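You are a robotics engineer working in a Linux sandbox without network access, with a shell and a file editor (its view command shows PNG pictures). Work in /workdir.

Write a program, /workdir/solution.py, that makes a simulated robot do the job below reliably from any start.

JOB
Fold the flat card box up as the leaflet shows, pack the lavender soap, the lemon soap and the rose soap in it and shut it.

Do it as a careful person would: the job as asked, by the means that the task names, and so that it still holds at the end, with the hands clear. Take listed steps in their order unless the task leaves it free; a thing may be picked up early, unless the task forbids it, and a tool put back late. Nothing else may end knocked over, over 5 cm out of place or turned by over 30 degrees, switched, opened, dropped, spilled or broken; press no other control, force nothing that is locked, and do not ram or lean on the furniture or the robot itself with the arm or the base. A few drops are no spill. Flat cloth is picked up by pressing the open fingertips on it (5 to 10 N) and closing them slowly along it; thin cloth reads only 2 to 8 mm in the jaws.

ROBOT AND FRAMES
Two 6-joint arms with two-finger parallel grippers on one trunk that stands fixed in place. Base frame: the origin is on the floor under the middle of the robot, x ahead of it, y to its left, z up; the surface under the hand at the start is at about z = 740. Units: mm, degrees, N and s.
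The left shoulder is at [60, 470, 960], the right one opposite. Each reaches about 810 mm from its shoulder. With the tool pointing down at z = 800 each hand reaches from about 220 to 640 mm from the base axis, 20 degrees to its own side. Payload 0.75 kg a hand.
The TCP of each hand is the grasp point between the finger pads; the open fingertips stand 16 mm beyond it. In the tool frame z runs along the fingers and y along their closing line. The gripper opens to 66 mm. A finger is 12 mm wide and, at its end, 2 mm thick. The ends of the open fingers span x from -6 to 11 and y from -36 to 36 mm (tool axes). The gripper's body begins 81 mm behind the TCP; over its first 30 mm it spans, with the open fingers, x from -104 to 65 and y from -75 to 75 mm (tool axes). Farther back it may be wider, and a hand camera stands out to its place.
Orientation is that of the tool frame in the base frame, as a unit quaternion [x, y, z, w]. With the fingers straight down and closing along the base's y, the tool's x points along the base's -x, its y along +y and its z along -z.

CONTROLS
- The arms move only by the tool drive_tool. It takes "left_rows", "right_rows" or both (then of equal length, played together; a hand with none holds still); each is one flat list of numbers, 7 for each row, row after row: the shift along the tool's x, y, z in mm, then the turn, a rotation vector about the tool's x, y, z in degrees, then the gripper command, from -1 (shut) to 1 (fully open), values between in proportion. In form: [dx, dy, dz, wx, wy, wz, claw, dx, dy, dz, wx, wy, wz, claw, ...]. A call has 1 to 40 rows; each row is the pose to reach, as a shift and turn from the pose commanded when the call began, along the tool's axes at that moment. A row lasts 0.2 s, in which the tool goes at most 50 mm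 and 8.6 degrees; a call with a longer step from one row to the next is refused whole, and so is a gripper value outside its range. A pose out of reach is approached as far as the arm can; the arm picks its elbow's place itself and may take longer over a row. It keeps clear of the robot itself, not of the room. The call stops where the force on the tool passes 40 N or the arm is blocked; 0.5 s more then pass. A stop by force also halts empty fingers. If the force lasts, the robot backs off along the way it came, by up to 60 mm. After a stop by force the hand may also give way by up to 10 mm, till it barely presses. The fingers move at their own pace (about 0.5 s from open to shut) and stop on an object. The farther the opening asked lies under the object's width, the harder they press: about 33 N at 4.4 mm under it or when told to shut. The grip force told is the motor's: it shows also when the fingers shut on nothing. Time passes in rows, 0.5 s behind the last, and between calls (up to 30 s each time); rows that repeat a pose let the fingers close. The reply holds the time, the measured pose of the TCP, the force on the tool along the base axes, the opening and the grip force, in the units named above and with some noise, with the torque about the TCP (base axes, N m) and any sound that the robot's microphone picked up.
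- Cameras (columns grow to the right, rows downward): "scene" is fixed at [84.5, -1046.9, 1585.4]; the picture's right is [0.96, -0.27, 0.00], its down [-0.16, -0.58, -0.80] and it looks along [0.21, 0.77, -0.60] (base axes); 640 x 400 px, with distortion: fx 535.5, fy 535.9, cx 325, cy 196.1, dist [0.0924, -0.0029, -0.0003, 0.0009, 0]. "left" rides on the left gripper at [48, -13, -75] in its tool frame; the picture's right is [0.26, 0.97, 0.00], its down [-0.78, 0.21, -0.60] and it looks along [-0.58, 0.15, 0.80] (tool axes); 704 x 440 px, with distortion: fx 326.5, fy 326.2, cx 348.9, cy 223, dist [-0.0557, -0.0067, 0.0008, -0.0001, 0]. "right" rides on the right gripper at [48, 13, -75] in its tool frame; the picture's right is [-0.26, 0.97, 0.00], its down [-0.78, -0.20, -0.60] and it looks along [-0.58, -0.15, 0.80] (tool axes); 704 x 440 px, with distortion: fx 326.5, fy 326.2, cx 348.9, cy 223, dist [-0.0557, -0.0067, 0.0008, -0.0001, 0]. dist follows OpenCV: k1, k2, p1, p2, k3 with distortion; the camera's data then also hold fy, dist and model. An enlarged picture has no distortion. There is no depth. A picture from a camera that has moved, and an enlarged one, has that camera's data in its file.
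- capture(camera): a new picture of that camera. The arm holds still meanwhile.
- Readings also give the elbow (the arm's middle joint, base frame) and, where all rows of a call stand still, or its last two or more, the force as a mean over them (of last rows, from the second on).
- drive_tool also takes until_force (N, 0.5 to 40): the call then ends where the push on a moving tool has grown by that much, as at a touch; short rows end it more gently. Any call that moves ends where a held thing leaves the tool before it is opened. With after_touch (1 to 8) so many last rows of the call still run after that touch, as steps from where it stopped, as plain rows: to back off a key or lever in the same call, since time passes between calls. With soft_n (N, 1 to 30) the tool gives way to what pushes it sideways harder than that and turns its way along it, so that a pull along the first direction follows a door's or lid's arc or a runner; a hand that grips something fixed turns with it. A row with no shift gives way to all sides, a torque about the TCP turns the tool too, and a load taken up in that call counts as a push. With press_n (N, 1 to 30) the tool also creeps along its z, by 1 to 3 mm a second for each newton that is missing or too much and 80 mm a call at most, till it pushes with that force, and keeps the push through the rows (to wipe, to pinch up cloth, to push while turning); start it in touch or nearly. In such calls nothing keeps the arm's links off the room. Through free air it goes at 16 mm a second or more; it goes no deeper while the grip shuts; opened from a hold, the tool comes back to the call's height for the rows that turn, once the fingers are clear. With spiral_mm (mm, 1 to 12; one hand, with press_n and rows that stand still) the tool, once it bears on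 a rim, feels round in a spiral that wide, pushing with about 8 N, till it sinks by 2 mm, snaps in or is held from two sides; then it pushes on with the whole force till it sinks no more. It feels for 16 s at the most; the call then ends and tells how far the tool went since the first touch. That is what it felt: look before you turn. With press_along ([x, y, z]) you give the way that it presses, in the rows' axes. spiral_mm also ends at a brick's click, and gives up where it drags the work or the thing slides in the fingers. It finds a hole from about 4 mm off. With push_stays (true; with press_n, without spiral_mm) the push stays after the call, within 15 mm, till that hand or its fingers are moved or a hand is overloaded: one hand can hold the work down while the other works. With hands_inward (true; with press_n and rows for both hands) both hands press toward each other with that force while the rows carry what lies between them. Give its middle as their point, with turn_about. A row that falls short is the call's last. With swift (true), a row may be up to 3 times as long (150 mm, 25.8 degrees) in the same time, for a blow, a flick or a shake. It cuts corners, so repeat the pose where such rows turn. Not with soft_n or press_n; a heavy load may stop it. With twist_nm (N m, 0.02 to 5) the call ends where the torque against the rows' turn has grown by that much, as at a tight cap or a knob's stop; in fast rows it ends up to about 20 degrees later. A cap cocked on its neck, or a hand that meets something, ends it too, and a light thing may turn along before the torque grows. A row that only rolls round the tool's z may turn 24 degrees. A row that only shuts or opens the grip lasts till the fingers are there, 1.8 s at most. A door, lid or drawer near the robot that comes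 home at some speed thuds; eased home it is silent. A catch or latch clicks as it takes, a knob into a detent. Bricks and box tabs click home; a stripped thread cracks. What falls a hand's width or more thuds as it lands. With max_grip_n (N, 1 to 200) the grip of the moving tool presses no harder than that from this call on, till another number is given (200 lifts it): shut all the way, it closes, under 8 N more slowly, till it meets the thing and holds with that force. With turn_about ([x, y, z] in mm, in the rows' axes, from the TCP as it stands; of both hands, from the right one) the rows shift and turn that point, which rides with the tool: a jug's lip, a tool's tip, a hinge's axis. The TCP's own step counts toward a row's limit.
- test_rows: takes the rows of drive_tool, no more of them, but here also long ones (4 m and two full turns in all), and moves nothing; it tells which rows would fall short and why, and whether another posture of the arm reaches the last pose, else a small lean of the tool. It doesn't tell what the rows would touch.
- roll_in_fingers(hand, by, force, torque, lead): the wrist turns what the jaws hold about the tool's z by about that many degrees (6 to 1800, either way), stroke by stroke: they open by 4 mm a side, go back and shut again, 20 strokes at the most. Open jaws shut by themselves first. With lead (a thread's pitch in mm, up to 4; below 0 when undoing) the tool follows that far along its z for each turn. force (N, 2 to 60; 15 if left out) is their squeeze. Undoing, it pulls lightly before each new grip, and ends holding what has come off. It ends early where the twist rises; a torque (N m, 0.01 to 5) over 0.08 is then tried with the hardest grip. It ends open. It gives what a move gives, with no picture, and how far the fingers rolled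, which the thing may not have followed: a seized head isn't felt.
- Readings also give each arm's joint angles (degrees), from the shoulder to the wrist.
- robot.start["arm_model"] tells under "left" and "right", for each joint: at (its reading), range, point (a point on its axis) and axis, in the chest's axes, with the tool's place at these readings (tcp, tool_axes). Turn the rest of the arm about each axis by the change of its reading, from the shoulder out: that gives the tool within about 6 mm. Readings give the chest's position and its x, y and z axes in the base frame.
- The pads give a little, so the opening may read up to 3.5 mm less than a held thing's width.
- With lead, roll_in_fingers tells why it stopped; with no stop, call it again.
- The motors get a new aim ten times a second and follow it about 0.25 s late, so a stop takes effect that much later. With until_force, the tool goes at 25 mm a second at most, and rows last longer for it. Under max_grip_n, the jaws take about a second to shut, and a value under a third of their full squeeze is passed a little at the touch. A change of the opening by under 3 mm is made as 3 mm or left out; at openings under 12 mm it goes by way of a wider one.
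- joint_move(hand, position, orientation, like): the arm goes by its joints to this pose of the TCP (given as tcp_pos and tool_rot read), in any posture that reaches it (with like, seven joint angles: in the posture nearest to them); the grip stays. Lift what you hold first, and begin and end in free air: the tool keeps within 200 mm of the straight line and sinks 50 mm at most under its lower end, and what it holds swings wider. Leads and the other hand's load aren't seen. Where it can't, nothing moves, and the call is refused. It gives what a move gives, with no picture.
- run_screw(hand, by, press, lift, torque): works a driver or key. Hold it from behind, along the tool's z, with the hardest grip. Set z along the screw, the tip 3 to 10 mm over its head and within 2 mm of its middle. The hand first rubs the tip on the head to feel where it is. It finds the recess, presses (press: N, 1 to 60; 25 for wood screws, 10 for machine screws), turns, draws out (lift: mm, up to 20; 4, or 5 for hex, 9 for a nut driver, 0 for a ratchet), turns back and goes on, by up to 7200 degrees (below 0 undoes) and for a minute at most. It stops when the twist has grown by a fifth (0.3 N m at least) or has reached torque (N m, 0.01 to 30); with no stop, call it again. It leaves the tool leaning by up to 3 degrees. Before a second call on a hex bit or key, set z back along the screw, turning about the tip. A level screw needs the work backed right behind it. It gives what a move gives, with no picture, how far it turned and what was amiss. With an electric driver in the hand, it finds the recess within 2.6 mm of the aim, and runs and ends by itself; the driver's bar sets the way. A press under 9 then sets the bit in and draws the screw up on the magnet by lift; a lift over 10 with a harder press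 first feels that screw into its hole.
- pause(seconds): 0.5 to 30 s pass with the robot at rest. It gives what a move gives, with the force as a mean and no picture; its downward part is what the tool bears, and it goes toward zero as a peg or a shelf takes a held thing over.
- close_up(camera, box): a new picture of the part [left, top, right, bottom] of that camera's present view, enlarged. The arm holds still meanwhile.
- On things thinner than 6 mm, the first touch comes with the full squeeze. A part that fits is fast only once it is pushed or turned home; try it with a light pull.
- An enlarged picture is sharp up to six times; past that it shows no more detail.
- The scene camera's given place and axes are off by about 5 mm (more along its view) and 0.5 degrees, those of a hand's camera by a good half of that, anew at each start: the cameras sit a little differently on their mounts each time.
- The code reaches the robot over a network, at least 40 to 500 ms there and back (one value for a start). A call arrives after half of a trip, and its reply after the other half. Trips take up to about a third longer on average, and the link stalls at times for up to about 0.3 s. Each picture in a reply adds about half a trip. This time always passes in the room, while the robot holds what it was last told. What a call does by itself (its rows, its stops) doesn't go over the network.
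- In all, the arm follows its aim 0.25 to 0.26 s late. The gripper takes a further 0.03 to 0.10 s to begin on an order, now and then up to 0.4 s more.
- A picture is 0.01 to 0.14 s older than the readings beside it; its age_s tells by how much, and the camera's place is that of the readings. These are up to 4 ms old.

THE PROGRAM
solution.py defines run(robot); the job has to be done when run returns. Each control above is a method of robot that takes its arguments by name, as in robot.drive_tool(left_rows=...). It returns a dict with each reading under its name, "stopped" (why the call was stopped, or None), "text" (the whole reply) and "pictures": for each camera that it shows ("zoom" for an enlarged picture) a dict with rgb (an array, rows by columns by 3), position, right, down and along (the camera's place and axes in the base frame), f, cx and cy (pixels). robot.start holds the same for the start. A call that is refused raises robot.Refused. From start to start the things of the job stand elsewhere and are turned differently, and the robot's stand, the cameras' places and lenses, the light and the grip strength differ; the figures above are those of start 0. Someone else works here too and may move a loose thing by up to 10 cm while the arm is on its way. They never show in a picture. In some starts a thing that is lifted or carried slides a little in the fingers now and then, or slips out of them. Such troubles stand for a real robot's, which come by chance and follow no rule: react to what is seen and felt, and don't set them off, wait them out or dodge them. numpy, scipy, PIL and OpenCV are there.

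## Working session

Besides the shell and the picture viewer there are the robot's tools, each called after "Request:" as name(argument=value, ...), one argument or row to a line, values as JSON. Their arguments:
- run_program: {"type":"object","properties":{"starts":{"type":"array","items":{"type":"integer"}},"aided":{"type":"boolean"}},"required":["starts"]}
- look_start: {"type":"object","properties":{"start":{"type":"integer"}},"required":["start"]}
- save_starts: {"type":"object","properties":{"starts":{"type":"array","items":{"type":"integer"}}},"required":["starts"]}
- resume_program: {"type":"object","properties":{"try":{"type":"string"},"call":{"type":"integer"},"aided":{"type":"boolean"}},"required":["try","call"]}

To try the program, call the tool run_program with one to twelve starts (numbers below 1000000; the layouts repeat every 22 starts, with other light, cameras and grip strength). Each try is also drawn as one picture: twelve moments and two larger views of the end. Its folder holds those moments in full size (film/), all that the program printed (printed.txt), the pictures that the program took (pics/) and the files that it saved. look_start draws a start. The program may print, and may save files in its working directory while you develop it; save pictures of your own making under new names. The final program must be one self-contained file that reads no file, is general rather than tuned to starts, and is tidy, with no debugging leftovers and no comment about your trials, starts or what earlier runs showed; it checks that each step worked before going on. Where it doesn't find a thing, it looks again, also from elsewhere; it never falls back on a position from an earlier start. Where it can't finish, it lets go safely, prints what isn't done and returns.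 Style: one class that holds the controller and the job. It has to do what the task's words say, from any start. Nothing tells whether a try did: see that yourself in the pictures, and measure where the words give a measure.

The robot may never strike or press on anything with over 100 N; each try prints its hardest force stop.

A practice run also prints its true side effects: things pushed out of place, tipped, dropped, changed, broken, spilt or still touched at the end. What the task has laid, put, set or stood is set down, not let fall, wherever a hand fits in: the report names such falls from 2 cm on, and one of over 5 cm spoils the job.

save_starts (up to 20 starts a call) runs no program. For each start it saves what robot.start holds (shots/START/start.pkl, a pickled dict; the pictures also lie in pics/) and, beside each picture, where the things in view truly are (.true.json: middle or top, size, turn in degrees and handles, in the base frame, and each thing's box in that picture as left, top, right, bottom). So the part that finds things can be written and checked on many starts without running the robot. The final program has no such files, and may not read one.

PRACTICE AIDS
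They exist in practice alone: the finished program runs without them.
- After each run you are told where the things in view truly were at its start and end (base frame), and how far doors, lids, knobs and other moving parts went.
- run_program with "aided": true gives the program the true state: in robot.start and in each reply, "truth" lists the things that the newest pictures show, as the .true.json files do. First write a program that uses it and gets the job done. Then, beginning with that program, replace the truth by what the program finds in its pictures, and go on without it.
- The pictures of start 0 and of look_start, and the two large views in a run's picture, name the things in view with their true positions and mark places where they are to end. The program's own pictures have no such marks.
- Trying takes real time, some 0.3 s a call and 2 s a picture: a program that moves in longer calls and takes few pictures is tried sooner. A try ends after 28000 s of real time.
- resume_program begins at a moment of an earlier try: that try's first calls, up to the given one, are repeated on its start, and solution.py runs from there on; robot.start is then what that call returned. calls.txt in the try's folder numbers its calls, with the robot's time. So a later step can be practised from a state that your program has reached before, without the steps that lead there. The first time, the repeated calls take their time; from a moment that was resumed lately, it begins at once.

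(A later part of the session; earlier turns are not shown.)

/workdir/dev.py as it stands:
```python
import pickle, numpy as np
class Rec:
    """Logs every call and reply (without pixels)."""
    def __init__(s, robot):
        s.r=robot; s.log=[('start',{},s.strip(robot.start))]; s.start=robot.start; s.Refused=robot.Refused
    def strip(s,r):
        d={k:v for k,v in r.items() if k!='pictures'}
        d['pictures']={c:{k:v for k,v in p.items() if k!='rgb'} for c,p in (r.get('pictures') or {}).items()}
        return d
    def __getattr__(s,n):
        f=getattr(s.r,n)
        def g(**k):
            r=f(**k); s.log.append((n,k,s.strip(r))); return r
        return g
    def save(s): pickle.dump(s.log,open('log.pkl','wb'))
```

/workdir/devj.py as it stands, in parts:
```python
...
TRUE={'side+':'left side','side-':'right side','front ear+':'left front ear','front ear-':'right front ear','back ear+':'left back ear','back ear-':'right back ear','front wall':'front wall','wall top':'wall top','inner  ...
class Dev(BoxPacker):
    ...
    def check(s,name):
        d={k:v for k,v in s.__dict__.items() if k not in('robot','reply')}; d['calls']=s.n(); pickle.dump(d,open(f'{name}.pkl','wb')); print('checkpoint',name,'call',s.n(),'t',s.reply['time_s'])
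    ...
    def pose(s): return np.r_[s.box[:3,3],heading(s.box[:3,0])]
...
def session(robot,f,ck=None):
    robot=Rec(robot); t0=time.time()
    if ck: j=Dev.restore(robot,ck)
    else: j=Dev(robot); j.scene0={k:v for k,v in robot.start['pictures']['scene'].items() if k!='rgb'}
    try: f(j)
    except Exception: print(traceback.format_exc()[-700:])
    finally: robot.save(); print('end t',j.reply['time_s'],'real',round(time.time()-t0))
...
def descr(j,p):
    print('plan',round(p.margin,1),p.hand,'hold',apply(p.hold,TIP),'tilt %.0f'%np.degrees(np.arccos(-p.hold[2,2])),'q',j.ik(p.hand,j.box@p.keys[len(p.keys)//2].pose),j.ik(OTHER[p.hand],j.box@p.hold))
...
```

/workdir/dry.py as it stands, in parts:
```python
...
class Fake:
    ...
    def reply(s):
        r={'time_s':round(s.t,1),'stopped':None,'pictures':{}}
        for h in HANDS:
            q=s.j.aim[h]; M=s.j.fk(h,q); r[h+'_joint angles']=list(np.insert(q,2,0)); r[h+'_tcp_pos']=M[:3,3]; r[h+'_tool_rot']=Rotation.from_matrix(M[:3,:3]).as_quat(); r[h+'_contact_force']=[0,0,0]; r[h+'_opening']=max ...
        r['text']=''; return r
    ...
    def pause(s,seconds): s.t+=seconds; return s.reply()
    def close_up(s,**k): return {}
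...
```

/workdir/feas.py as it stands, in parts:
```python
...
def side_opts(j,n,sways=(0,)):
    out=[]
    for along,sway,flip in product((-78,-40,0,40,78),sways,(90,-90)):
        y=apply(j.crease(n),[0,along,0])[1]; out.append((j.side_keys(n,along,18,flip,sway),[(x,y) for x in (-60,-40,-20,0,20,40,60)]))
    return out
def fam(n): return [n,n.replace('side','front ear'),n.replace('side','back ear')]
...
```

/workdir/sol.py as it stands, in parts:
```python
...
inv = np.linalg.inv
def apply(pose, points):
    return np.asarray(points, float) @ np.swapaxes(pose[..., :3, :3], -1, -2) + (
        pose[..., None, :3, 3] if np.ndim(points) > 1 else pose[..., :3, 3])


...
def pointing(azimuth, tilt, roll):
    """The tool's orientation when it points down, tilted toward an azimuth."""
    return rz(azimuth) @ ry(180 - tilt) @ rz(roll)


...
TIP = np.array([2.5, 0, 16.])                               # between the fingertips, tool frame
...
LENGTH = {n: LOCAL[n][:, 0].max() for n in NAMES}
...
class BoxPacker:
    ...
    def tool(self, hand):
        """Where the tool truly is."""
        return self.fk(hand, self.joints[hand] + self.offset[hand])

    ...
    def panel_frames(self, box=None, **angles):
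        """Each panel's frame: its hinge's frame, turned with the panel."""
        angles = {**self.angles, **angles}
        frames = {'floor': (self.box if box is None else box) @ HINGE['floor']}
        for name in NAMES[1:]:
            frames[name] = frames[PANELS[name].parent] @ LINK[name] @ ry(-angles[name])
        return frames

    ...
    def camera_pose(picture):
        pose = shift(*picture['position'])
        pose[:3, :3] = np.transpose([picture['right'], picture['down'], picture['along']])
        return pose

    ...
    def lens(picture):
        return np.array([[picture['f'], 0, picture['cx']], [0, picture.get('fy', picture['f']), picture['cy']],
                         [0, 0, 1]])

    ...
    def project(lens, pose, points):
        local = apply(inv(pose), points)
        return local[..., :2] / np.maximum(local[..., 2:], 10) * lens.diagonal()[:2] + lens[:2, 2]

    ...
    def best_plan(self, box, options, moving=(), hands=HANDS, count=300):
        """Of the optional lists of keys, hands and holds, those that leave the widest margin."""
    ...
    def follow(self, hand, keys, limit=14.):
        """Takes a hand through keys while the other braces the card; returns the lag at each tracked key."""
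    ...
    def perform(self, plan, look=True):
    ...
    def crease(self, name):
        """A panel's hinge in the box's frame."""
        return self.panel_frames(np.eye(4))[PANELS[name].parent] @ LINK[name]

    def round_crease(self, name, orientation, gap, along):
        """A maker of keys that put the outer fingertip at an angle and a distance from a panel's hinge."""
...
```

```bash
cd /workdir; cat >> devj.py <<'E'
def ang(s,name):
    r=s.robot.close_up(camera='scene',box=s.zbox(apply(s.panel_frames()[name],[20,0,0]),260))
    t={x['name'].replace('flat card box','').strip():x for x in r.get('truth',[])}; return t.get(TRUE[name],{}).get('now'),t.get('',{}).get('tilt')
def zbox(s,P,w):
    cam=s.scene0; C=s.camera_pose(cam); u=s.project(s.lens(cam),C,P); r=w/2/apply(inv(C),P)[2]*cam['f']; u=np.clip(u,[r,r*.62],[640-r,400-r*.62]); return [int(u[0]-r),int(u[1]-r*.62),int(u[0]+r),int(u[1]+r*.62)]
Dev.ang=ang; Dev.zbox=zbox
E
cat > solution.py <<'E'
import sys; sys.path.insert(0,'/workdir')
from feas import *
def job(j):
    n='side+'; p=j.best_plan(j.box,[o for o in side_opts(j,n) if abs(o[1][0][1]+40)<1],fam(n),count=1000); descr(j,p); h=p.hand
    j.perform(p._replace(keys=p.keys[:2]),look=False); j.check('near'); e=LENGTH[n]; Dev.note=lambda *a:None
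    key=j.round_crease(n,j.crease(n)@pointing(180,18,90),30.,-40)
    def where():
        d=apply(inv(j.box@j.crease(n))@j.tool(h),TIP+[0,15*np.sign((j.crease(n)[:3,0]@p.keys[0].pose[:3,1])),0]); return np.array([d[0],d[1],d[2]+1.5]),np.array(j.reply[h+'_contact_force'])@j.box[:3,:3]
    for push,top,wait in ((13,9,0),(13,12,0),(13,12,6),(13,14,0),(13,16,0),(13,20,0),(13,25,0)):
        j.follow(h,[key(0,e+5,0,-3,20),key(0,e,push/4,-4,20),key(0,e,push,-6,20)]); a=where()
        j.follow(h,[key(0,e,push,-1,15),key(top,e,push,2.5,15)]); b=where(); t=j.ang(n)
        if wait: j.robot.pause(seconds=wait)
        j.follow(h,[key(top,e+6,0,0,30),key(2,e+6,0,0,30)] if b[0][0]>35 else [key(40,e+6,0,0,60),key(2,e+8,0,0,60)]); print(top,*a,'|',*b,t,'rest',j.ang(n))
def run(robot): session(robot,job,'027_start1/cal')
E
python3 dry.py | tail -3
```

```text
20 [ 47.7 -40.   -0. ] [0. 0. 0.] | [ 45.3 -40.   16.4] [0. 0. 0.] (None, None) rest (None, None)
25 [ 47.7 -40.   -0. ] [0. 0. 0.] | [ 43.9 -40.   20.3] [0. 0. 0.] (None, None) rest (None, None)
end t 63.8 real 0
```

Request:
resume_program(
  try="027_start1",
  call=43,
  aided=true,
)

```text
start 1: the program ran to its end; ended at 214 s after 41 calls; force stops 0; side effects: soap box is still touched; picture: runs/034_start1/film.png
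truly, at the start (base frame, mm): flat card box middle [339.0, -127.0, 741.0], turned 135.0 degrees; lavender soap middle [496.0, 158.0, 761.0], turned -131.0 degrees; flat card box inside top [338.0, -129.0, 743.0], turned 135.0 degrees; lemon soap middle [553.0, 102.0, 761.0], turned -136.0 degrees; rose soap middle [610.0, 46.0, 761.0], turned -130.0 degrees; flat card box left side middle [421.0, -209.0, 741.0], turned to 0.0 degrees (shut 90.0, open 0.0); flat card box left back ear middle [336.0, -294.0, 741.0], turned to 0.0 degrees (shut 90.0, open 0.0); flat card box left front ear middle [507.0, -123.0, 741.0], turned to -0.0 degrees (shut 90.0, open 0.0); flat card box back wall middle [254.0, -213.0, 741.0], turned to -0.0 degrees (shut 90.0, open 0.0); flat card box right front ear middle [344.0, 41.0, 741.0], turned to -0.0 degrees (shut 90.0, open 0.0); flat card box front wall middle [425.0, -42.0, 741.0], turned to -0.0 degrees (shut 90.0, open 0.0); card box leaflet middle [556.0, -477.0, 873.0], turned -126.0 degrees; flat card box left lid wing middle [245.0, -372.0, 741.0], turned to 0.0 degrees (shut 90.0, open 0.0); flat card box wall top middle [444.0, -23.0, 741.0], turned to -0.0 degrees (shut 90.0, open 0.0); flat card box inner wall middle [463.0, -4.0, 741.0], turned to 0.0 degrees (shut 90.0, open 0.0); flat card box right side middle [257.0, -46.0, 741.0], turned to 0.0 degrees (shut 90.0, open 0.0)
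truly, at the end (base frame, mm): flat card box middle [338.0, -130.0, 741.0], turned 134.0 degrees; lavender soap middle [496.0, 158.0, 761.0], turned -131.0 degrees; flat card box inside top [337.0, -131.0, 743.0], turned 134.0 degrees; lemon soap middle [553.0, 102.0, 761.0], turned -136.0 degrees; rose soap middle [610.0, 46.0, 761.0], turned -130.0 degrees; flat card box left side middle [418.0, -213.0, 742.0], turned to 0.0 degrees (shut 90.0, open 0.0); flat card box right side middle [258.0, -46.0, 742.0], turned to 0.1 degrees (shut 90.0, open 0.0); flat card box left back ear middle [331.0, -296.0, 742.0], turned to 0.1 degrees (shut 90.0, open 0.0); flat card box back wall middle [251.0, -214.0, 741.0], turned to 0.1 degrees (shut 90.0, open 0.0); flat card box left front ear middle [506.0, -128.0, 742.0], turned to 0.0 degrees (shut 90.0, open 0.0); flat card box front wall middle [425.0, -46.0, 742.0], turned to 0.0 degrees (shut 90.0, open 0.0); flat card box right front ear middle [346.0, 38.0, 742.0], turned to 0.0 degrees (shut 90.0, open 0.0); flat card box wall top middle [445.0, -27.0, 742.0], turned to -0.0 degrees (shut 90.0, open 0.0); flat card box lid middle [167.0, -294.0, 742.0], turned to -0.1 degrees (shut 90.0, open 0.0); flat card box left lid wing middle [238.0, -372.0, 742.0], turned to -0.0 degrees (shut 90.0, open 0.0); flat card box inner wall middle [464.0, -8.0, 742.0], turned to -0.0 degrees (shut 90.0, open 0.0)
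truly, parts that move: flat card box left side turns from 90 (shut) to 0 (open) degrees: 0 at the start, 0 to 14.6 on the way, 0 at the end; flat card box left back ear turns from 90 (shut) to 0 (open) degrees: 0 at the start, 0 to 0.1 on the way, 0.1 at the end; flat card box left front ear turns from 90 (shut) to 0 (open) degrees: -0 at the start, -0 to -0 on the way, 0 at the end; flat card box back wall turns from 90 (shut) to 0 (open) degrees: -0 at the start, -0 to 0.1 on the way, 0.1 at the end; flat card box right front ear turns from 90 (shut) to 0 (open) degrees: -0 at the start, -0 to -0 on the way, 0 at the end; flat card box front wall turns from 90 (shut) to 0 (open) degrees: -0 at the start, -0 to -0 on the way, 0 at the end; flat card box left lid wing turns from 90 (shut) to 0 (open) degrees: 0 at the start, 0 to 0 on the way, -0 at the end; flat card box wall top turns from 90 (shut) to 0 (open) degrees: -0 at the start, -0 to -0 on the way, -0 at the end
plan 12.1 right hold [-60. -40.   3.] tilt 34 q [ 25.3  33.4 102.   21.4  52.8 -34. ] [ 60.   62.6  51.2  38.2  59.9 -92.8]
    {'side+': 0} err [0.6 0.6 0.2] extra 0.0 F [2.1 1.3 2.1] hold [-57.2 -42.8   5.8]
checkpoint near call 48 t 142.1
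9 [ 45.5 -39.6   1.1] [12.8  4.7 -1. ] | [ 44.3 -39.6   9. ] [15.   4.4 -6.9] (9.7, 0) rest (0.0, 0)
12 [ 45.3 -39.1   1.3] [15.3  8.6 -0.8] | [ 44.1 -40.3  10.4] [14.5  4.6 -6.7] (11.2, 0) rest (0.0, 0)
12 [ 45.3 -37.9   1.2] [16.1 11.  -2.5] | [ 43.7 -38.6  12. ] [14.4  8.6 -8.4] (13.0, 0) rest (0.0, 0)
14 [ 45.1 -39.2   1.1] [13.2  5.5 -2.9] | [ 43.9 -39.9  11.3] [14.6  6.4 -7.9] (12.3, 0) rest (0.0, 0)
16 [ 44.9 -39.5   1.1] [15.3  8.6 -1.7] | [ 43.5 -39.5  12.9] [15.3  9.5 -9.1] (14.6, 0) rest (0.1, 0)
20 [ 45.1 -38.5   1.2] [12.9  5.9 -1.2] | [  8.4 -41.2  14.8] [ 0.5  8.4 -6.2] (0.1, 0) rest (0.1, 0)
25 [ 45.3 -39.7   0.9] [12.7  4.3 -2.7] | [  7.2 -42.4  17.7] [ 1.   7.9 -5.2] (0.0, 0) rest (0.0, 0)
end t 212.9 real 263
```

```bash
cd /workdir; ls; wc -l src/*.py devj.py feas.py dry.py solution.py
```

```text
__pycache__
body.py
build.sh
cal1.pkl
cal1.py
cal2.py
cal3.py
cal4.py
cal5.py
ctl.py
dev.py
devj.py
dry.py
exp.py
feas.py
flat.py
kfit.py
kin.py
last.sh
pics
r.sh
runs
shots
sol.py
solution.py
src
start0
sumr.py
tools.py
v
  192 src/1_geo.py
  278 src/2_ctl.py
  238 src/3_vis.py
  224 src/4_plan.py
   64 devj.py
   32 feas.py
   20 dry.py
   14 solution.py
 1062 total
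```

```bash
cd /workdir; cat src/1_geo.py src/2_ctl.py
```

```text
"""Folds a flat card box as its leaflet shows, packs three soaps in it and shuts it.

Poses are 4 x 4 matrices in mm, angles are in degrees. The box's own frame lies under the middle
of its floor, with y toward the front wall and z up.
"""
import heapq
from collections import namedtuple
from itertools import product

import cv2
import numpy as np
from scipy.ndimage import distance_transform_edt, map_coordinates
from scipy.optimize import least_squares
from scipy.spatial.transform import Rotation


def rotation(axis, degrees):
    c, s = np.cos(np.radians(degrees)), np.sin(np.radians(degrees))
    i, j = (axis + 1) % 3, (axis + 2) % 3
    m = np.zeros(np.shape(degrees) + (4, 4))
    m[..., 3, 3] = m[..., axis, axis] = 1
    m[..., i, i] = m[..., j, j] = c
    m[..., j, i], m[..., i, j] = s, -s
    return m


def rx(degrees):
    return rotation(0, degrees)


def ry(degrees):
    return rotation(1, degrees)


def rz(degrees):
    return rotation(2, degrees)


def shift(x, y, z):
    m = np.eye(4)
    m[:3, 3] = x, y, z
    return m


inv = np.linalg.inv


def apply(pose, points):
    return np.asarray(points, float) @ np.swapaxes(pose[..., :3, :3], -1, -2) + (
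        pose[..., None, :3, 3] if np.ndim(points) > 1 else pose[..., :3, 3])


def unit(v):
    return v / (np.linalg.norm(v, axis=-1, keepdims=True) + 1e-9)


def to_vector(pose):
    """A pose as shift and rotation vector."""
    return np.r_[pose[:3, 3], Rotation.from_matrix(pose[:3, :3]).as_rotvec(degrees=True)]


def to_pose(vector):
    pose = shift(*vector[:3])
    pose[:3, :3] = cv2.Rodrigues(np.radians(vector[3:6]))[0]
    return pose


def blend(a, b, t):
    return a @ to_pose(t * to_vector(inv(a) @ b))


def heading(v):
    return np.degrees(np.arctan2(v[..., 1], v[..., 0]))


def pointing(azimuth, tilt, roll):
    """The tool's orientation when it points down, tilted toward an azimuth."""
    return rz(azimuth) @ ry(180 - tilt) @ rz(roll)


def distance_map(blocked):
    """Each square's distance from the blocked ones, below zero among them."""
    return (distance_transform_edt(~blocked) - distance_transform_edt(blocked)) * CELL


# The arms.
HANDS = ('left', 'right')
OTHER = {'left': 'right', 'right': 'left'}
SIGN = {'left': -1, 'right': 1}
SHOULDER = {'left': np.array([60, 470, 960.]), 'right': np.array([60, -470, 960.])}
UPPER_ARM, FOREARM, WRIST = (59.55, 0, 300), 300, 199.7
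JOINT_MIN = np.array([-175, -104, 2, -175, -105, -175.])
JOINT_MAX = np.array([175, 70, 178, 175, 126, 175.])
JOINT_FRICTION = np.array([.23, .75, .55, .2, .2, .4])      # degrees by which a joint trails
JOINT_STIFFNESS = np.array([1.33, 4.3, 3.7, 1.05, 1.25, .5])  # N m per degree
PLATE_FRONT, PLATE_BOTTOM, PLATE_TOP = 170, 793, 833        # the plate that carries the arms
TIP = np.array([2.5, 0, 16.])                               # between the fingertips, tool frame
OPEN = 66.

# Spheres (x, y, z, radius) that fill a finger and the rest of a hand, in the tool frame.
FINGER = np.array([(2.5, 1.5, 12, 4), (-.5, 3.5, 5, 4.5), (5.5, 3.5, 5, 4.5), (-3, 6, -5, 6), (7, 6, -5, 6),
                   (-6, 9, -16, 8), (9, 9, -16, 8), (-10, 12, -28, 10), (12, 12, -28, 10),
                   (-14, 15, -42, 12), (15, 15, -42, 12), (-17, 16, -58, 13), (17, 16, -58, 13)])
PALM = np.array([(x, y, -90, 18) for x in (-7, 7) for y in (-61, -37, -12, 12, 37, 61)]
                + [(55, -13, -86, 18), (55, 13, -86, 18), (32, 0, -103, 22), (-92, 0, -118, 35),
                   (-52, 0, -122, 24), (-4, -14, -115, 33), (-4, 14, -115, 33)])
CUFF = np.array([(0, 0, z, 38) for z in (-152, -180, -205)])

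# The table, and a map of it in small squares.
TABLE, TALLEST, CELL = 740., 280., 5.
MAP = np.stack(np.meshgrid(np.arange(-100, 900, CELL), np.arange(-800, 800, CELL), TABLE, indexing='ij'), -1)[:, :, 0]

# The card: each panel with its parent, its hinge's middle, the heading from the hinge to the
# panel's far edge, and its outline, all as they lie in the flat blank.
CARD = 3.
Panel = namedtuple('Panel', 'parent hinge heading outline')


def both_halves(half):
    return half + [(-x, y) for x, y in reversed(half)]


def mirrored_pair(name, parent, hinge, head, outline):
    return {name + end: Panel(parent and parent.replace('*', end), (s * hinge[0], hinge[1]),
                              90 + s * (head - 90), [(s * x, y) for x, y in outline[::s]])
            for end, s in (('+', 1), ('-', -1))}


PANELS = {
    'floor': Panel(None, (0, 0), 0, both_halves([(91.5, -96.5), (91.5, 96.5)])),
    **mirrored_pair('side', 'floor', (91.5, 0), 0, [(91.5, -93), (139.2, -93), (139.2, 93), (91.5, 93)]),
    **mirrored_pair('front ear', 'side*', (115, 93), 90,
                    [(94.3, 93), (137.3, 93), (137.3, 133.3), (127.2, 153.2), (94.3, 153.2)]),
    **mirrored_pair('back ear', 'side*', (115, -93.5), -90,
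                    [(94.3, -148), (127.3, -148), (137.3, -128), (137.3, -93), (94.3, -93)]),
    'front wall': Panel('floor', (0, 96.5), 90, both_halves([(92.5, 96.5), (92.5, 144.5)])),
    'wall top': Panel('front wall', (0, 144.5), 90, both_halves([(88.7, 144.5), (88.5, 151.5)])),
    'inner wall': Panel('wall top', (0, 151.5), 90, both_halves([
        (88.4, 151.5), (85.9, 197.3), (67.7, 197.3), (66, 200.3), (34, 200.3), (32.3, 197.3)])),
    'back wall': Panel('floor', (0, -96.5), -90, both_halves([(91.3, -145), (91.3, -96.5)])),
    'lid': Panel('back wall', (0, -145), -90, both_halves([(87.5, -327), (87.5, -145)])),
    **mirrored_pair('wing', 'lid', (87.3, -240), 0,
                    [(87.5, -319.8), (126.7, -304.8), (126.7, -194.5), (121.8, -184), (116.1, -174),
                     (110, -165), (103, -157.2), (95, -151.9), (87.5, -150.3)]),
    'flap': Panel('lid', (0, -327), -90, both_halves([(70.3, -366.6), (81.5, -327)])),
}
NAMES = list(PANELS)
# A hinge's frame has x toward the panel's far edge and y along the crease.
HINGE = {n: shift(*p.hinge, CARD / 2) @ rz(p.heading) for n, p in PANELS.items()}
LOCAL = {n: apply(inv(HINGE[n]), [(x, y, CARD / 2) for x, y in p.outline]) for n, p in PANELS.items()}
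LENGTH = {n: LOCAL[n][:, 0].max() for n in NAMES}
EXTENT = np.array([[LOCAL[n].min(0), LOCAL[n].max(0)] for n in NAMES])
LINK = {n: inv(HINGE[p.parent]) @ HINGE[n] for n, p in PANELS.items() if p.parent}



def rim_samples():
    """Points along the panels' edges: panel number, point, direction along the edge and out of it."""
    found = []
    for number, name in enumerate(NAMES):
        for a, b in zip(LOCAL[name], np.roll(LOCAL[name], -1, 0)):
            along = unit(b - a)
            found += [(number, a + along * t, along, np.cross(along, [0, 0, 1]))
                      for t in np.arange(2.5, np.linalg.norm(b - a) - 2, 4)]
    return [np.array(column) for column in zip(*found)]


RIM_PANEL, RIM_POINT, RIM_ALONG, RIM_OUT = rim_samples()

# A picture without distortion, its camera, and its pixels sorted by colour.
View = namedtuple('View', 'rgb lens pose warmth table card')
# A waypoint: the tool's pose, the opening, and the force that the fingertips are to exert.
Way = namedtuple('Way', 'pose gap force', defaults=[(0., 0., 0.)])
# A waypoint in the box's frame, with its speed, the hinges' angles there, and the direction in
# which a lag is to be made up by more force.
Key = namedtuple('Key', 'pose gap force speed angles track', defaults=[(0., 0., 0.), 60., {}, None])
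# One way of doing a step: the working hand and its keys, and how the other hand holds the card.
Plan = namedtuple('Plan', 'margin hand keys hold')
UP = np.array([0, 0, 1.])


def tip_at(point, orientation, gap=0., finger=0):
    """The tool's pose that puts one fingertip (+1 or -1), or the spot between them, at a point."""
    pose = orientation.copy()
    pose[..., :3, 3] = point - orientation[..., :3, :3] @ (TIP + [0, finger * gap / 2, 0])
    return pose


class Trouble(Exception):
    """A step could not be made as planned."""


class BoxPacker:
    """The controller of the two arms and the job."""

    def __init__(self, robot):
        self.robot = robot
        self.joints = {}                                    # as read
        self.read(robot.start)
        self.offset = {h: np.zeros(6) for h in HANDS}       # true joint angles less those read
        self.mount0 = {h: inv(self.fk(h, self.joints[h])) @ self.camera_pose(robot.start['pictures'][h])
                       for h in HANDS}
        self.mount = dict(self.mount0)
        self.optics = {h: (self.lens(robot.start['pictures'][h]), robot.start['pictures'][h]['rgb'].shape[1::-1])
                       for h in HANDS}
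        self.aim = dict(self.joints)                        # where the joints are wanted
        self.commanded = {h: self.fk(h, self.joints[h]) for h in HANDS}
        self.slip = {h: np.zeros(6) for h in HANDS}         # which way each joint moved last
        self.gap = {h: OPEN for h in HANDS}
        self.force = {h: np.zeros(3) for h in HANDS}
        self.holding = {}                                   # the poses in which hands press on the card
        self.box = shift(0, 0, TABLE)
        self.angles = dict.fromkeys(NAMES, 0.)
        self.room = self.tall = None
        self.solids = []
        self.random = np.random.default_rng(0)

    # ------------------------------------------------------------------ kinematics

    @staticmethod
    def links(hand, q):
        """The frames of the six joints and of the tool."""
        s = SIGN[hand]
        frames = [shift(*SHOULDER[hand]) @ rz(s * q[..., 0])]
        for step in (ry(q[..., 1]), shift(*UPPER_ARM) @ ry(q[..., 2]), shift(0, 0, FOREARM) @ rz(s * q[..., 3]),
                     ry(q[..., 4]), rz(s * q[..., 5]), shift(0, 0, WRIST)):
            frames.append(frames[-1] @ step)
        return frames

    def fk(self, hand, q):
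        return self.links(hand, q)[-1]

    @staticmethod
    def ik(hand, pose):
        """Joint angles with the elbow up and the wrist bent down; NaN where out of reach."""
        s, upper = SIGN[hand], np.linalg.norm(UPPER_ARM)
        wrist = pose[..., :3, 3] - pose[..., :3, 2] * WRIST - SHOULDER[hand]
        cos = ((wrist ** 2).sum(-1) - upper ** 2 - FOREARM ** 2) / (2 * upper * FOREARM)
        bend = np.arccos(np.where(abs(cos) <= 1, cos, np.nan))
        crank = np.arctan2(UPPER_ARM[0], UPPER_ARM[2])
        q2 = np.degrees(np.arctan2(np.hypot(wrist[..., 0], wrist[..., 1]), wrist[..., 2]) - crank
                        - np.arctan2(FOREARM * np.sin(bend), upper + FOREARM * np.cos(bend)))
        q3 = np.degrees(bend + crank)
        w = ry(-q2 - q3) @ rz(-heading(wrist)) @ pose
        return np.stack([s * heading(wrist), q2, q3, s * heading(w[..., :2, 2]),
                         np.degrees(np.arccos(np.clip(w[..., 2, 2], -1, 1))),
                         s * heading(w[..., 2, :2] * [-1, 1])], -1)

    def yielding(self, hand, q, force):
        """How far the soft joints give under a force that the fingertips exert."""
        frames, s = self.links(hand, q), SIGN[hand]
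        axes = np.stack([k * f[..., :3, i] for f, i, k in zip(frames, (2, 1, 1, 2, 1, 2), (s, 1, 1, s, 1, s))], -2)
        arms = apply(frames[-1], TIP)[..., None, :] - np.stack([f[..., :3, 3] for f in frames[:6]], -2)
        return (np.cross(axes, arms) * np.asarray(force)[..., None, :]).sum(-1) / 1000 / JOINT_STIFFNESS

    @staticmethod
    def sag(q):
        return np.array([0, -.43 - np.sin(np.radians(q[1] + 11.2)), -.55, 0, 0, 0])

    def tool(self, hand):
        """Where the tool truly is."""
        return self.fk(hand, self.joints[hand] + self.offset[hand])

    def wanted(self, hand):
        return self.aim[hand] + self.offset[hand]

    # ------------------------------------------------------------------ driving the arms

    def read(self, reply):
        self.reply = reply
        for hand in HANDS:
            coarse = np.delete(np.array(reply[hand + '_joint angles'], float), 2)
            pose = shift(*reply[hand + '_tcp_pos'])
            pose[:3, :3] = Rotation.from_quat(reply[hand + '_tool_rot']).as_matrix()
            fine = self.ik(hand, pose)
            self.joints[hand] = fine if abs(fine - coarse).max() < 1 else coarse

    def settle(self, hand, q):
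        """Commands true joint angles outright, so that the commanded pose is known again."""
        q = q - self.offset[hand]
        pose = self.fk(hand, q + self.sag(q))
        self.read(self.robot.joint_move(hand=hand, position=list(pose[:3, 3]), like=list(np.insert(q, 2, 0)),
                                        orientation=list(Rotation.from_matrix(pose[:3, :3]).as_quat())))
        self.commanded[hand], self.aim[hand], self.force[hand] = pose, q, np.zeros(3)
        self.slip[hand] = np.clip((q - self.joints[hand]) / JOINT_FRICTION, -1, 1)

    def move(self, paths, speed=60., turn=30., **options):
        """Moves each hand in straight lines through its waypoints, all hands in step."""
        now = {h: Way(self.fk(h, self.wanted(h)), self.gap[h], self.force[h]) for h in paths}
        rows = []
        for k in range(max(map(len, paths.values()))):
            goal = {h: path[min(k, len(path) - 1)] for h, path in paths.items()}
            steps = 1
            for h in paths:
                d = to_vector(inv(now[h].pose) @ goal[h].pose)
                steps = max(steps, 5 * np.linalg.norm(d[:3]) / speed, 5 * np.linalg.norm(d[3:]) / turn,
                            abs(goal[h].gap - now[h].gap) / 20,
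                            np.linalg.norm(np.subtract(goal[h].force, now[h].force)) / 2.5)
            for t in np.linspace(0, 1, int(np.ceil(steps - .01)) + 1)[1:]:
                rows.append({h: (self.ik(h, blend(now[h].pose, goal[h].pose, t)),
                                 now[h].gap + t * (goal[h].gap - now[h].gap),
                                 now[h].force + t * np.subtract(goal[h].force, now[h].force)) for h in paths})
            now = goal
        self.play(rows, **options)

    def play(self, rows, **options):
        """Drives through rows of (true joint angles, opening, force), making up for sag, friction and give."""
        hands = list(rows[0])
        if not all(((q > JOINT_MIN) & (q < JOINT_MAX)).all() for row in rows for q, _, _ in row.values()):
            raise Trouble('a move is out of reach')
        last, poses = dict(self.commanded), []
        for row in rows:
            new = {}
            for h, (true, self.gap[h], self.force[h]) in row.items():
                q = true - self.offset[h]
                self.slip[h] = np.clip(self.slip[h] + (q - self.aim[h]) / .08, -1, 1)
                self.aim[h] = q
                new[h] = self.fk(h, q + self.sag(q) + JOINT_FRICTION * self.slip[h]
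                                 + self.yielding(h, true, self.force[h]))
            d = np.array([to_vector(inv(last[h]) @ new[h]) for h in hands])
            parts = int(max(np.linalg.norm(d[:, :3], axis=1).max() / 48, np.linalg.norm(d[:, 3:], axis=1).max() / 8.3))
            poses += [{h: (blend(last[h], new[h], t), self.gap[h]) for h in hands}
                      for t in np.linspace(0, 1, parts + 2)[1:]]
            last = new
        for first in range(0, len(poses), 40):
            batch = poses[first:first + 40]
            flat = {h + '_rows': [round(float(v), 4) for row in batch for v in
                                  (*to_vector(inv(self.commanded[h]) @ row[h][0]),
                                   np.clip(2 * row[h][1] / OPEN - 1, -1, 1))] for h in hands}
            self.read(self.robot.drive_tool(**flat, **options))
            self.commanded.update({h: batch[-1][h][0] for h in hands})
            short = [v for k, v in self.reply.items() if 'out of reach' in k]
            if self.reply['stopped'] or short:
                for h in hands:
                    self.aim[h], self.force[h] = self.joints[h], np.zeros(3)
                    self.commanded[h] = self.fk(h, self.joints[h])
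                raise Trouble(self.reply['stopped'] or short[0])

    # ------------------------------------------------------------------ keeping clear

    def panel_frames(self, box=None, **angles):
        """Each panel's frame: its hinge's frame, turned with the panel."""
        angles = {**self.angles, **angles}
        frames = {'floor': (self.box if box is None else box) @ HINGE['floor']}
        for name in NAMES[1:]:
            frames[name] = frames[PANELS[name].parent] @ LINK[name] @ ry(-angles[name])
        return frames

    def spheres(self, hand, q, gap):
        """Centres and radii of spheres that fill an arm: fingers, palm, then the links."""
        frames = self.links(hand, q)
        fingers = np.stack([FINGER, FINGER * [1, -1, 1, 1]], 1).reshape(-1, 4)
        own = np.vstack([fingers, PALM, CUFF])
        spread = np.zeros((len(own), 3))
        spread[:len(fingers), 1] = np.sign(fingers[:, 1]) / 2
        centres = apply(frames[-1], own[:, :3] + spread * np.asarray(gap)[..., None, None])
        forearm = apply(frames[2], [(0, 0, z) for z in range(0, FOREARM, 45)])
        return np.concatenate([centres, forearm], -2), np.r_[own[:, 3], np.full(forearm.shape[-2], 36)]

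    def off_robot(self, hand, q):
        """How far an arm keeps from the robot's plate and its own shoulder."""
        centres, radii = self.spheres(hand, q, OPEN)
        ahead = centres[..., 0] - PLATE_FRONT
        above = np.maximum(centres[..., 2] - PLATE_TOP, PLATE_BOTTOM - centres[..., 2])
        plate = np.hypot(np.maximum(ahead, 0), np.maximum(above, 0)) + np.minimum(np.maximum(ahead, above), 0) - 6
        shoulder = np.linalg.norm(centres - np.clip(centres, SHOULDER[hand] - 130 * UP, SHOULDER[hand]), axis=-1) - 90
        return (np.minimum(plate, shoulder) - radii).min(-1)

    def clearance(self, hand, q, gap, panels=None, tips=0):
        """How far an arm keeps from the robot, the table, things on it and the given panels.

        So many spheres at the fingers' ends may touch the table and the panels."""
        centres, radii = self.spheres(hand, q, gap)
        height = centres[..., 2] - self.box[2, 3]
        room = np.maximum(self.lookup(self.tall, centres) + np.maximum(height - 60, 0) / 4, height - TALLEST)
        room[..., tips:] = np.minimum(room, height)[..., tips:]
        for pose, half in self.solids:
            room = np.minimum(room, np.linalg.norm(np.maximum(abs(apply(inv(pose), centres)) - half, 0), axis=-1))
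        for name, frame in (panels or {}).items():
            local, (low, high) = apply(inv(frame), centres[..., tips:, :]), EXTENT[NAMES.index(name)]
            room[..., tips:] = np.minimum(room[..., tips:], np.linalg.norm(
                local - np.clip(local, low, high), axis=-1) - CARD / 2)
        return np.minimum((room - radii).min(-1), self.off_robot(hand, q))

    def apart(self, hand, q, gap, other_q, other_gap, links_only=False):
        """How far two arms keep from each other."""
        (a, radii), (b, _) = self.spheres(hand, q, gap), self.spheres(OTHER[hand], other_q, other_gap)
        square = (a ** 2).sum(-1)[..., None] + (b ** 2).sum(-1)[..., None, :] - 2 * a @ np.swapaxes(b, -1, -2)
        room = np.sqrt(np.maximum(square, 0)) - radii - radii[:, None]
        if links_only:
            grip = 2 * len(FINGER) + len(PALM)
            room[..., :grip, :grip] = np.inf
        return room.min((-1, -2))

    @staticmethod
    def ease(q):
        """How far joint angles keep from their limits and from awkward postures, scaled to compare with mm."""
        low, high = np.array([-120, -90, 26, -140, 14, -172]), np.array([120, 68, 172, 140, 122, 172])
        return np.nan_to_num((np.minimum(q - low, high - q) * [2, 4, 1.5, 1, 1.2, 2]).min(-1), nan=-99)

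    def travel(self, hand, way):
        """Takes a free hand to a waypoint by a path in joint space that touches nothing."""
        other, panels = OTHER[hand], self.panel_frames()
        start, goal = self.wanted(hand), self.ik(hand, way.pose)

        def room(q, gap):
            return np.minimum(self.clearance(hand, q, gap, panels),
                              self.apart(hand, q, gap, self.wanted(other), self.gap[other]))

        if self.gap[hand] != way.gap and room(start, way.gap) < min(12, room(start, self.gap[hand]) - 1):
            gap = self.gap[hand]
        else:
            gap = way.gap
        ends = room(np.array([start, goal]), gap) - 3
        nodes = [start, goal, self.ik(hand, self.park_pose(hand))]
        for q, rise in product((start, goal), (50, 110, 200)):
            nodes.append(self.ik(hand, shift(0, 0, rise) @ self.fk(hand, q)))
        nodes = np.array(nodes)
        nodes = np.vstack([nodes, nodes[self.random.integers(len(nodes), size=120)]
                           + self.random.normal(size=(120, 6)) * [15, 15, 15, 15, 15, 50]])
        usable = (self.ease(nodes) > 0) & (room(nodes, gap) > 20)
        usable[:2] = True
        nodes = nodes[usable]

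        def free(a, b):
            q = np.linspace(nodes[a], nodes[b], int(abs(nodes[a] - nodes[b]).max() / 2) + 3)
            middles = self.fk(hand, q)[:, :3, 3]
            needed = np.min([end + np.linalg.norm(middles - self.fk(hand, nodes[i])[:3, 3], axis=1) / 8
                             for i, end in enumerate(ends)], axis=0)
            return (room(q, gap) > np.minimum(needed, 20)).all()

        def length(a, b):
            return np.linalg.norm((nodes[a] - nodes[b]) * [2, 2, 1.5, 1, 1, 1]) + 10

        queue, seen = [(0., 0., [0])], set()
        while queue:
            _, cost, path = heapq.heappop(queue)
            if path[-1] in seen or len(path) > 1 and not free(*path[-2:]):
                continue
            if path[-1] == 1:
                break
            seen.add(path[-1])
            for n in set(range(len(nodes))) - seen:
                more = cost + length(path[-1], n)
                heapq.heappush(queue, (more + length(n, 1), more, path + [n]))
        else:
            raise Trouble(f'the {hand} hand finds no free path')
        rows = []
        for a, b in zip(nodes[path], nodes[path[1:]]):
            poses = self.fk(hand, np.linspace(a, b, 11))
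            d = np.array([to_vector(step) for step in inv(poses[:-1]) @ poses[1:]])
            steps = max(np.linalg.norm(d[:, :3], axis=1).max() / 4.2, np.linalg.norm(d[:, 3:], axis=1).max() / .75)
            rows += [*np.linspace(a, b, int(steps) + 2)[1:], b]
        self.play([{hand: (q, gap, np.zeros(3))} for q in rows] + [{hand: (goal, way.gap, np.zeros(3))}])

    @staticmethod
    def park_pose(hand):
        return shift(340, -440 * SIGN[hand], 1060) @ pointing(10 * SIGN[hand], 0, 0)

    def park(self, *hands):
        for hand in hands:
            if abs(self.wanted(hand) - self.ik(hand, self.park_pose(hand))).max() > 1:
                self.travel(hand, Way(self.park_pose(hand), self.gap[hand]))

    @staticmethod
    def lookup(grid, points):
        """A map's values under points."""
        index = np.moveaxis(np.nan_to_num(points[..., :2] - MAP[0, 0, :2]), -1, 0) / CELL
        return map_coordinates(grid, index, order=1, mode='nearest')
```

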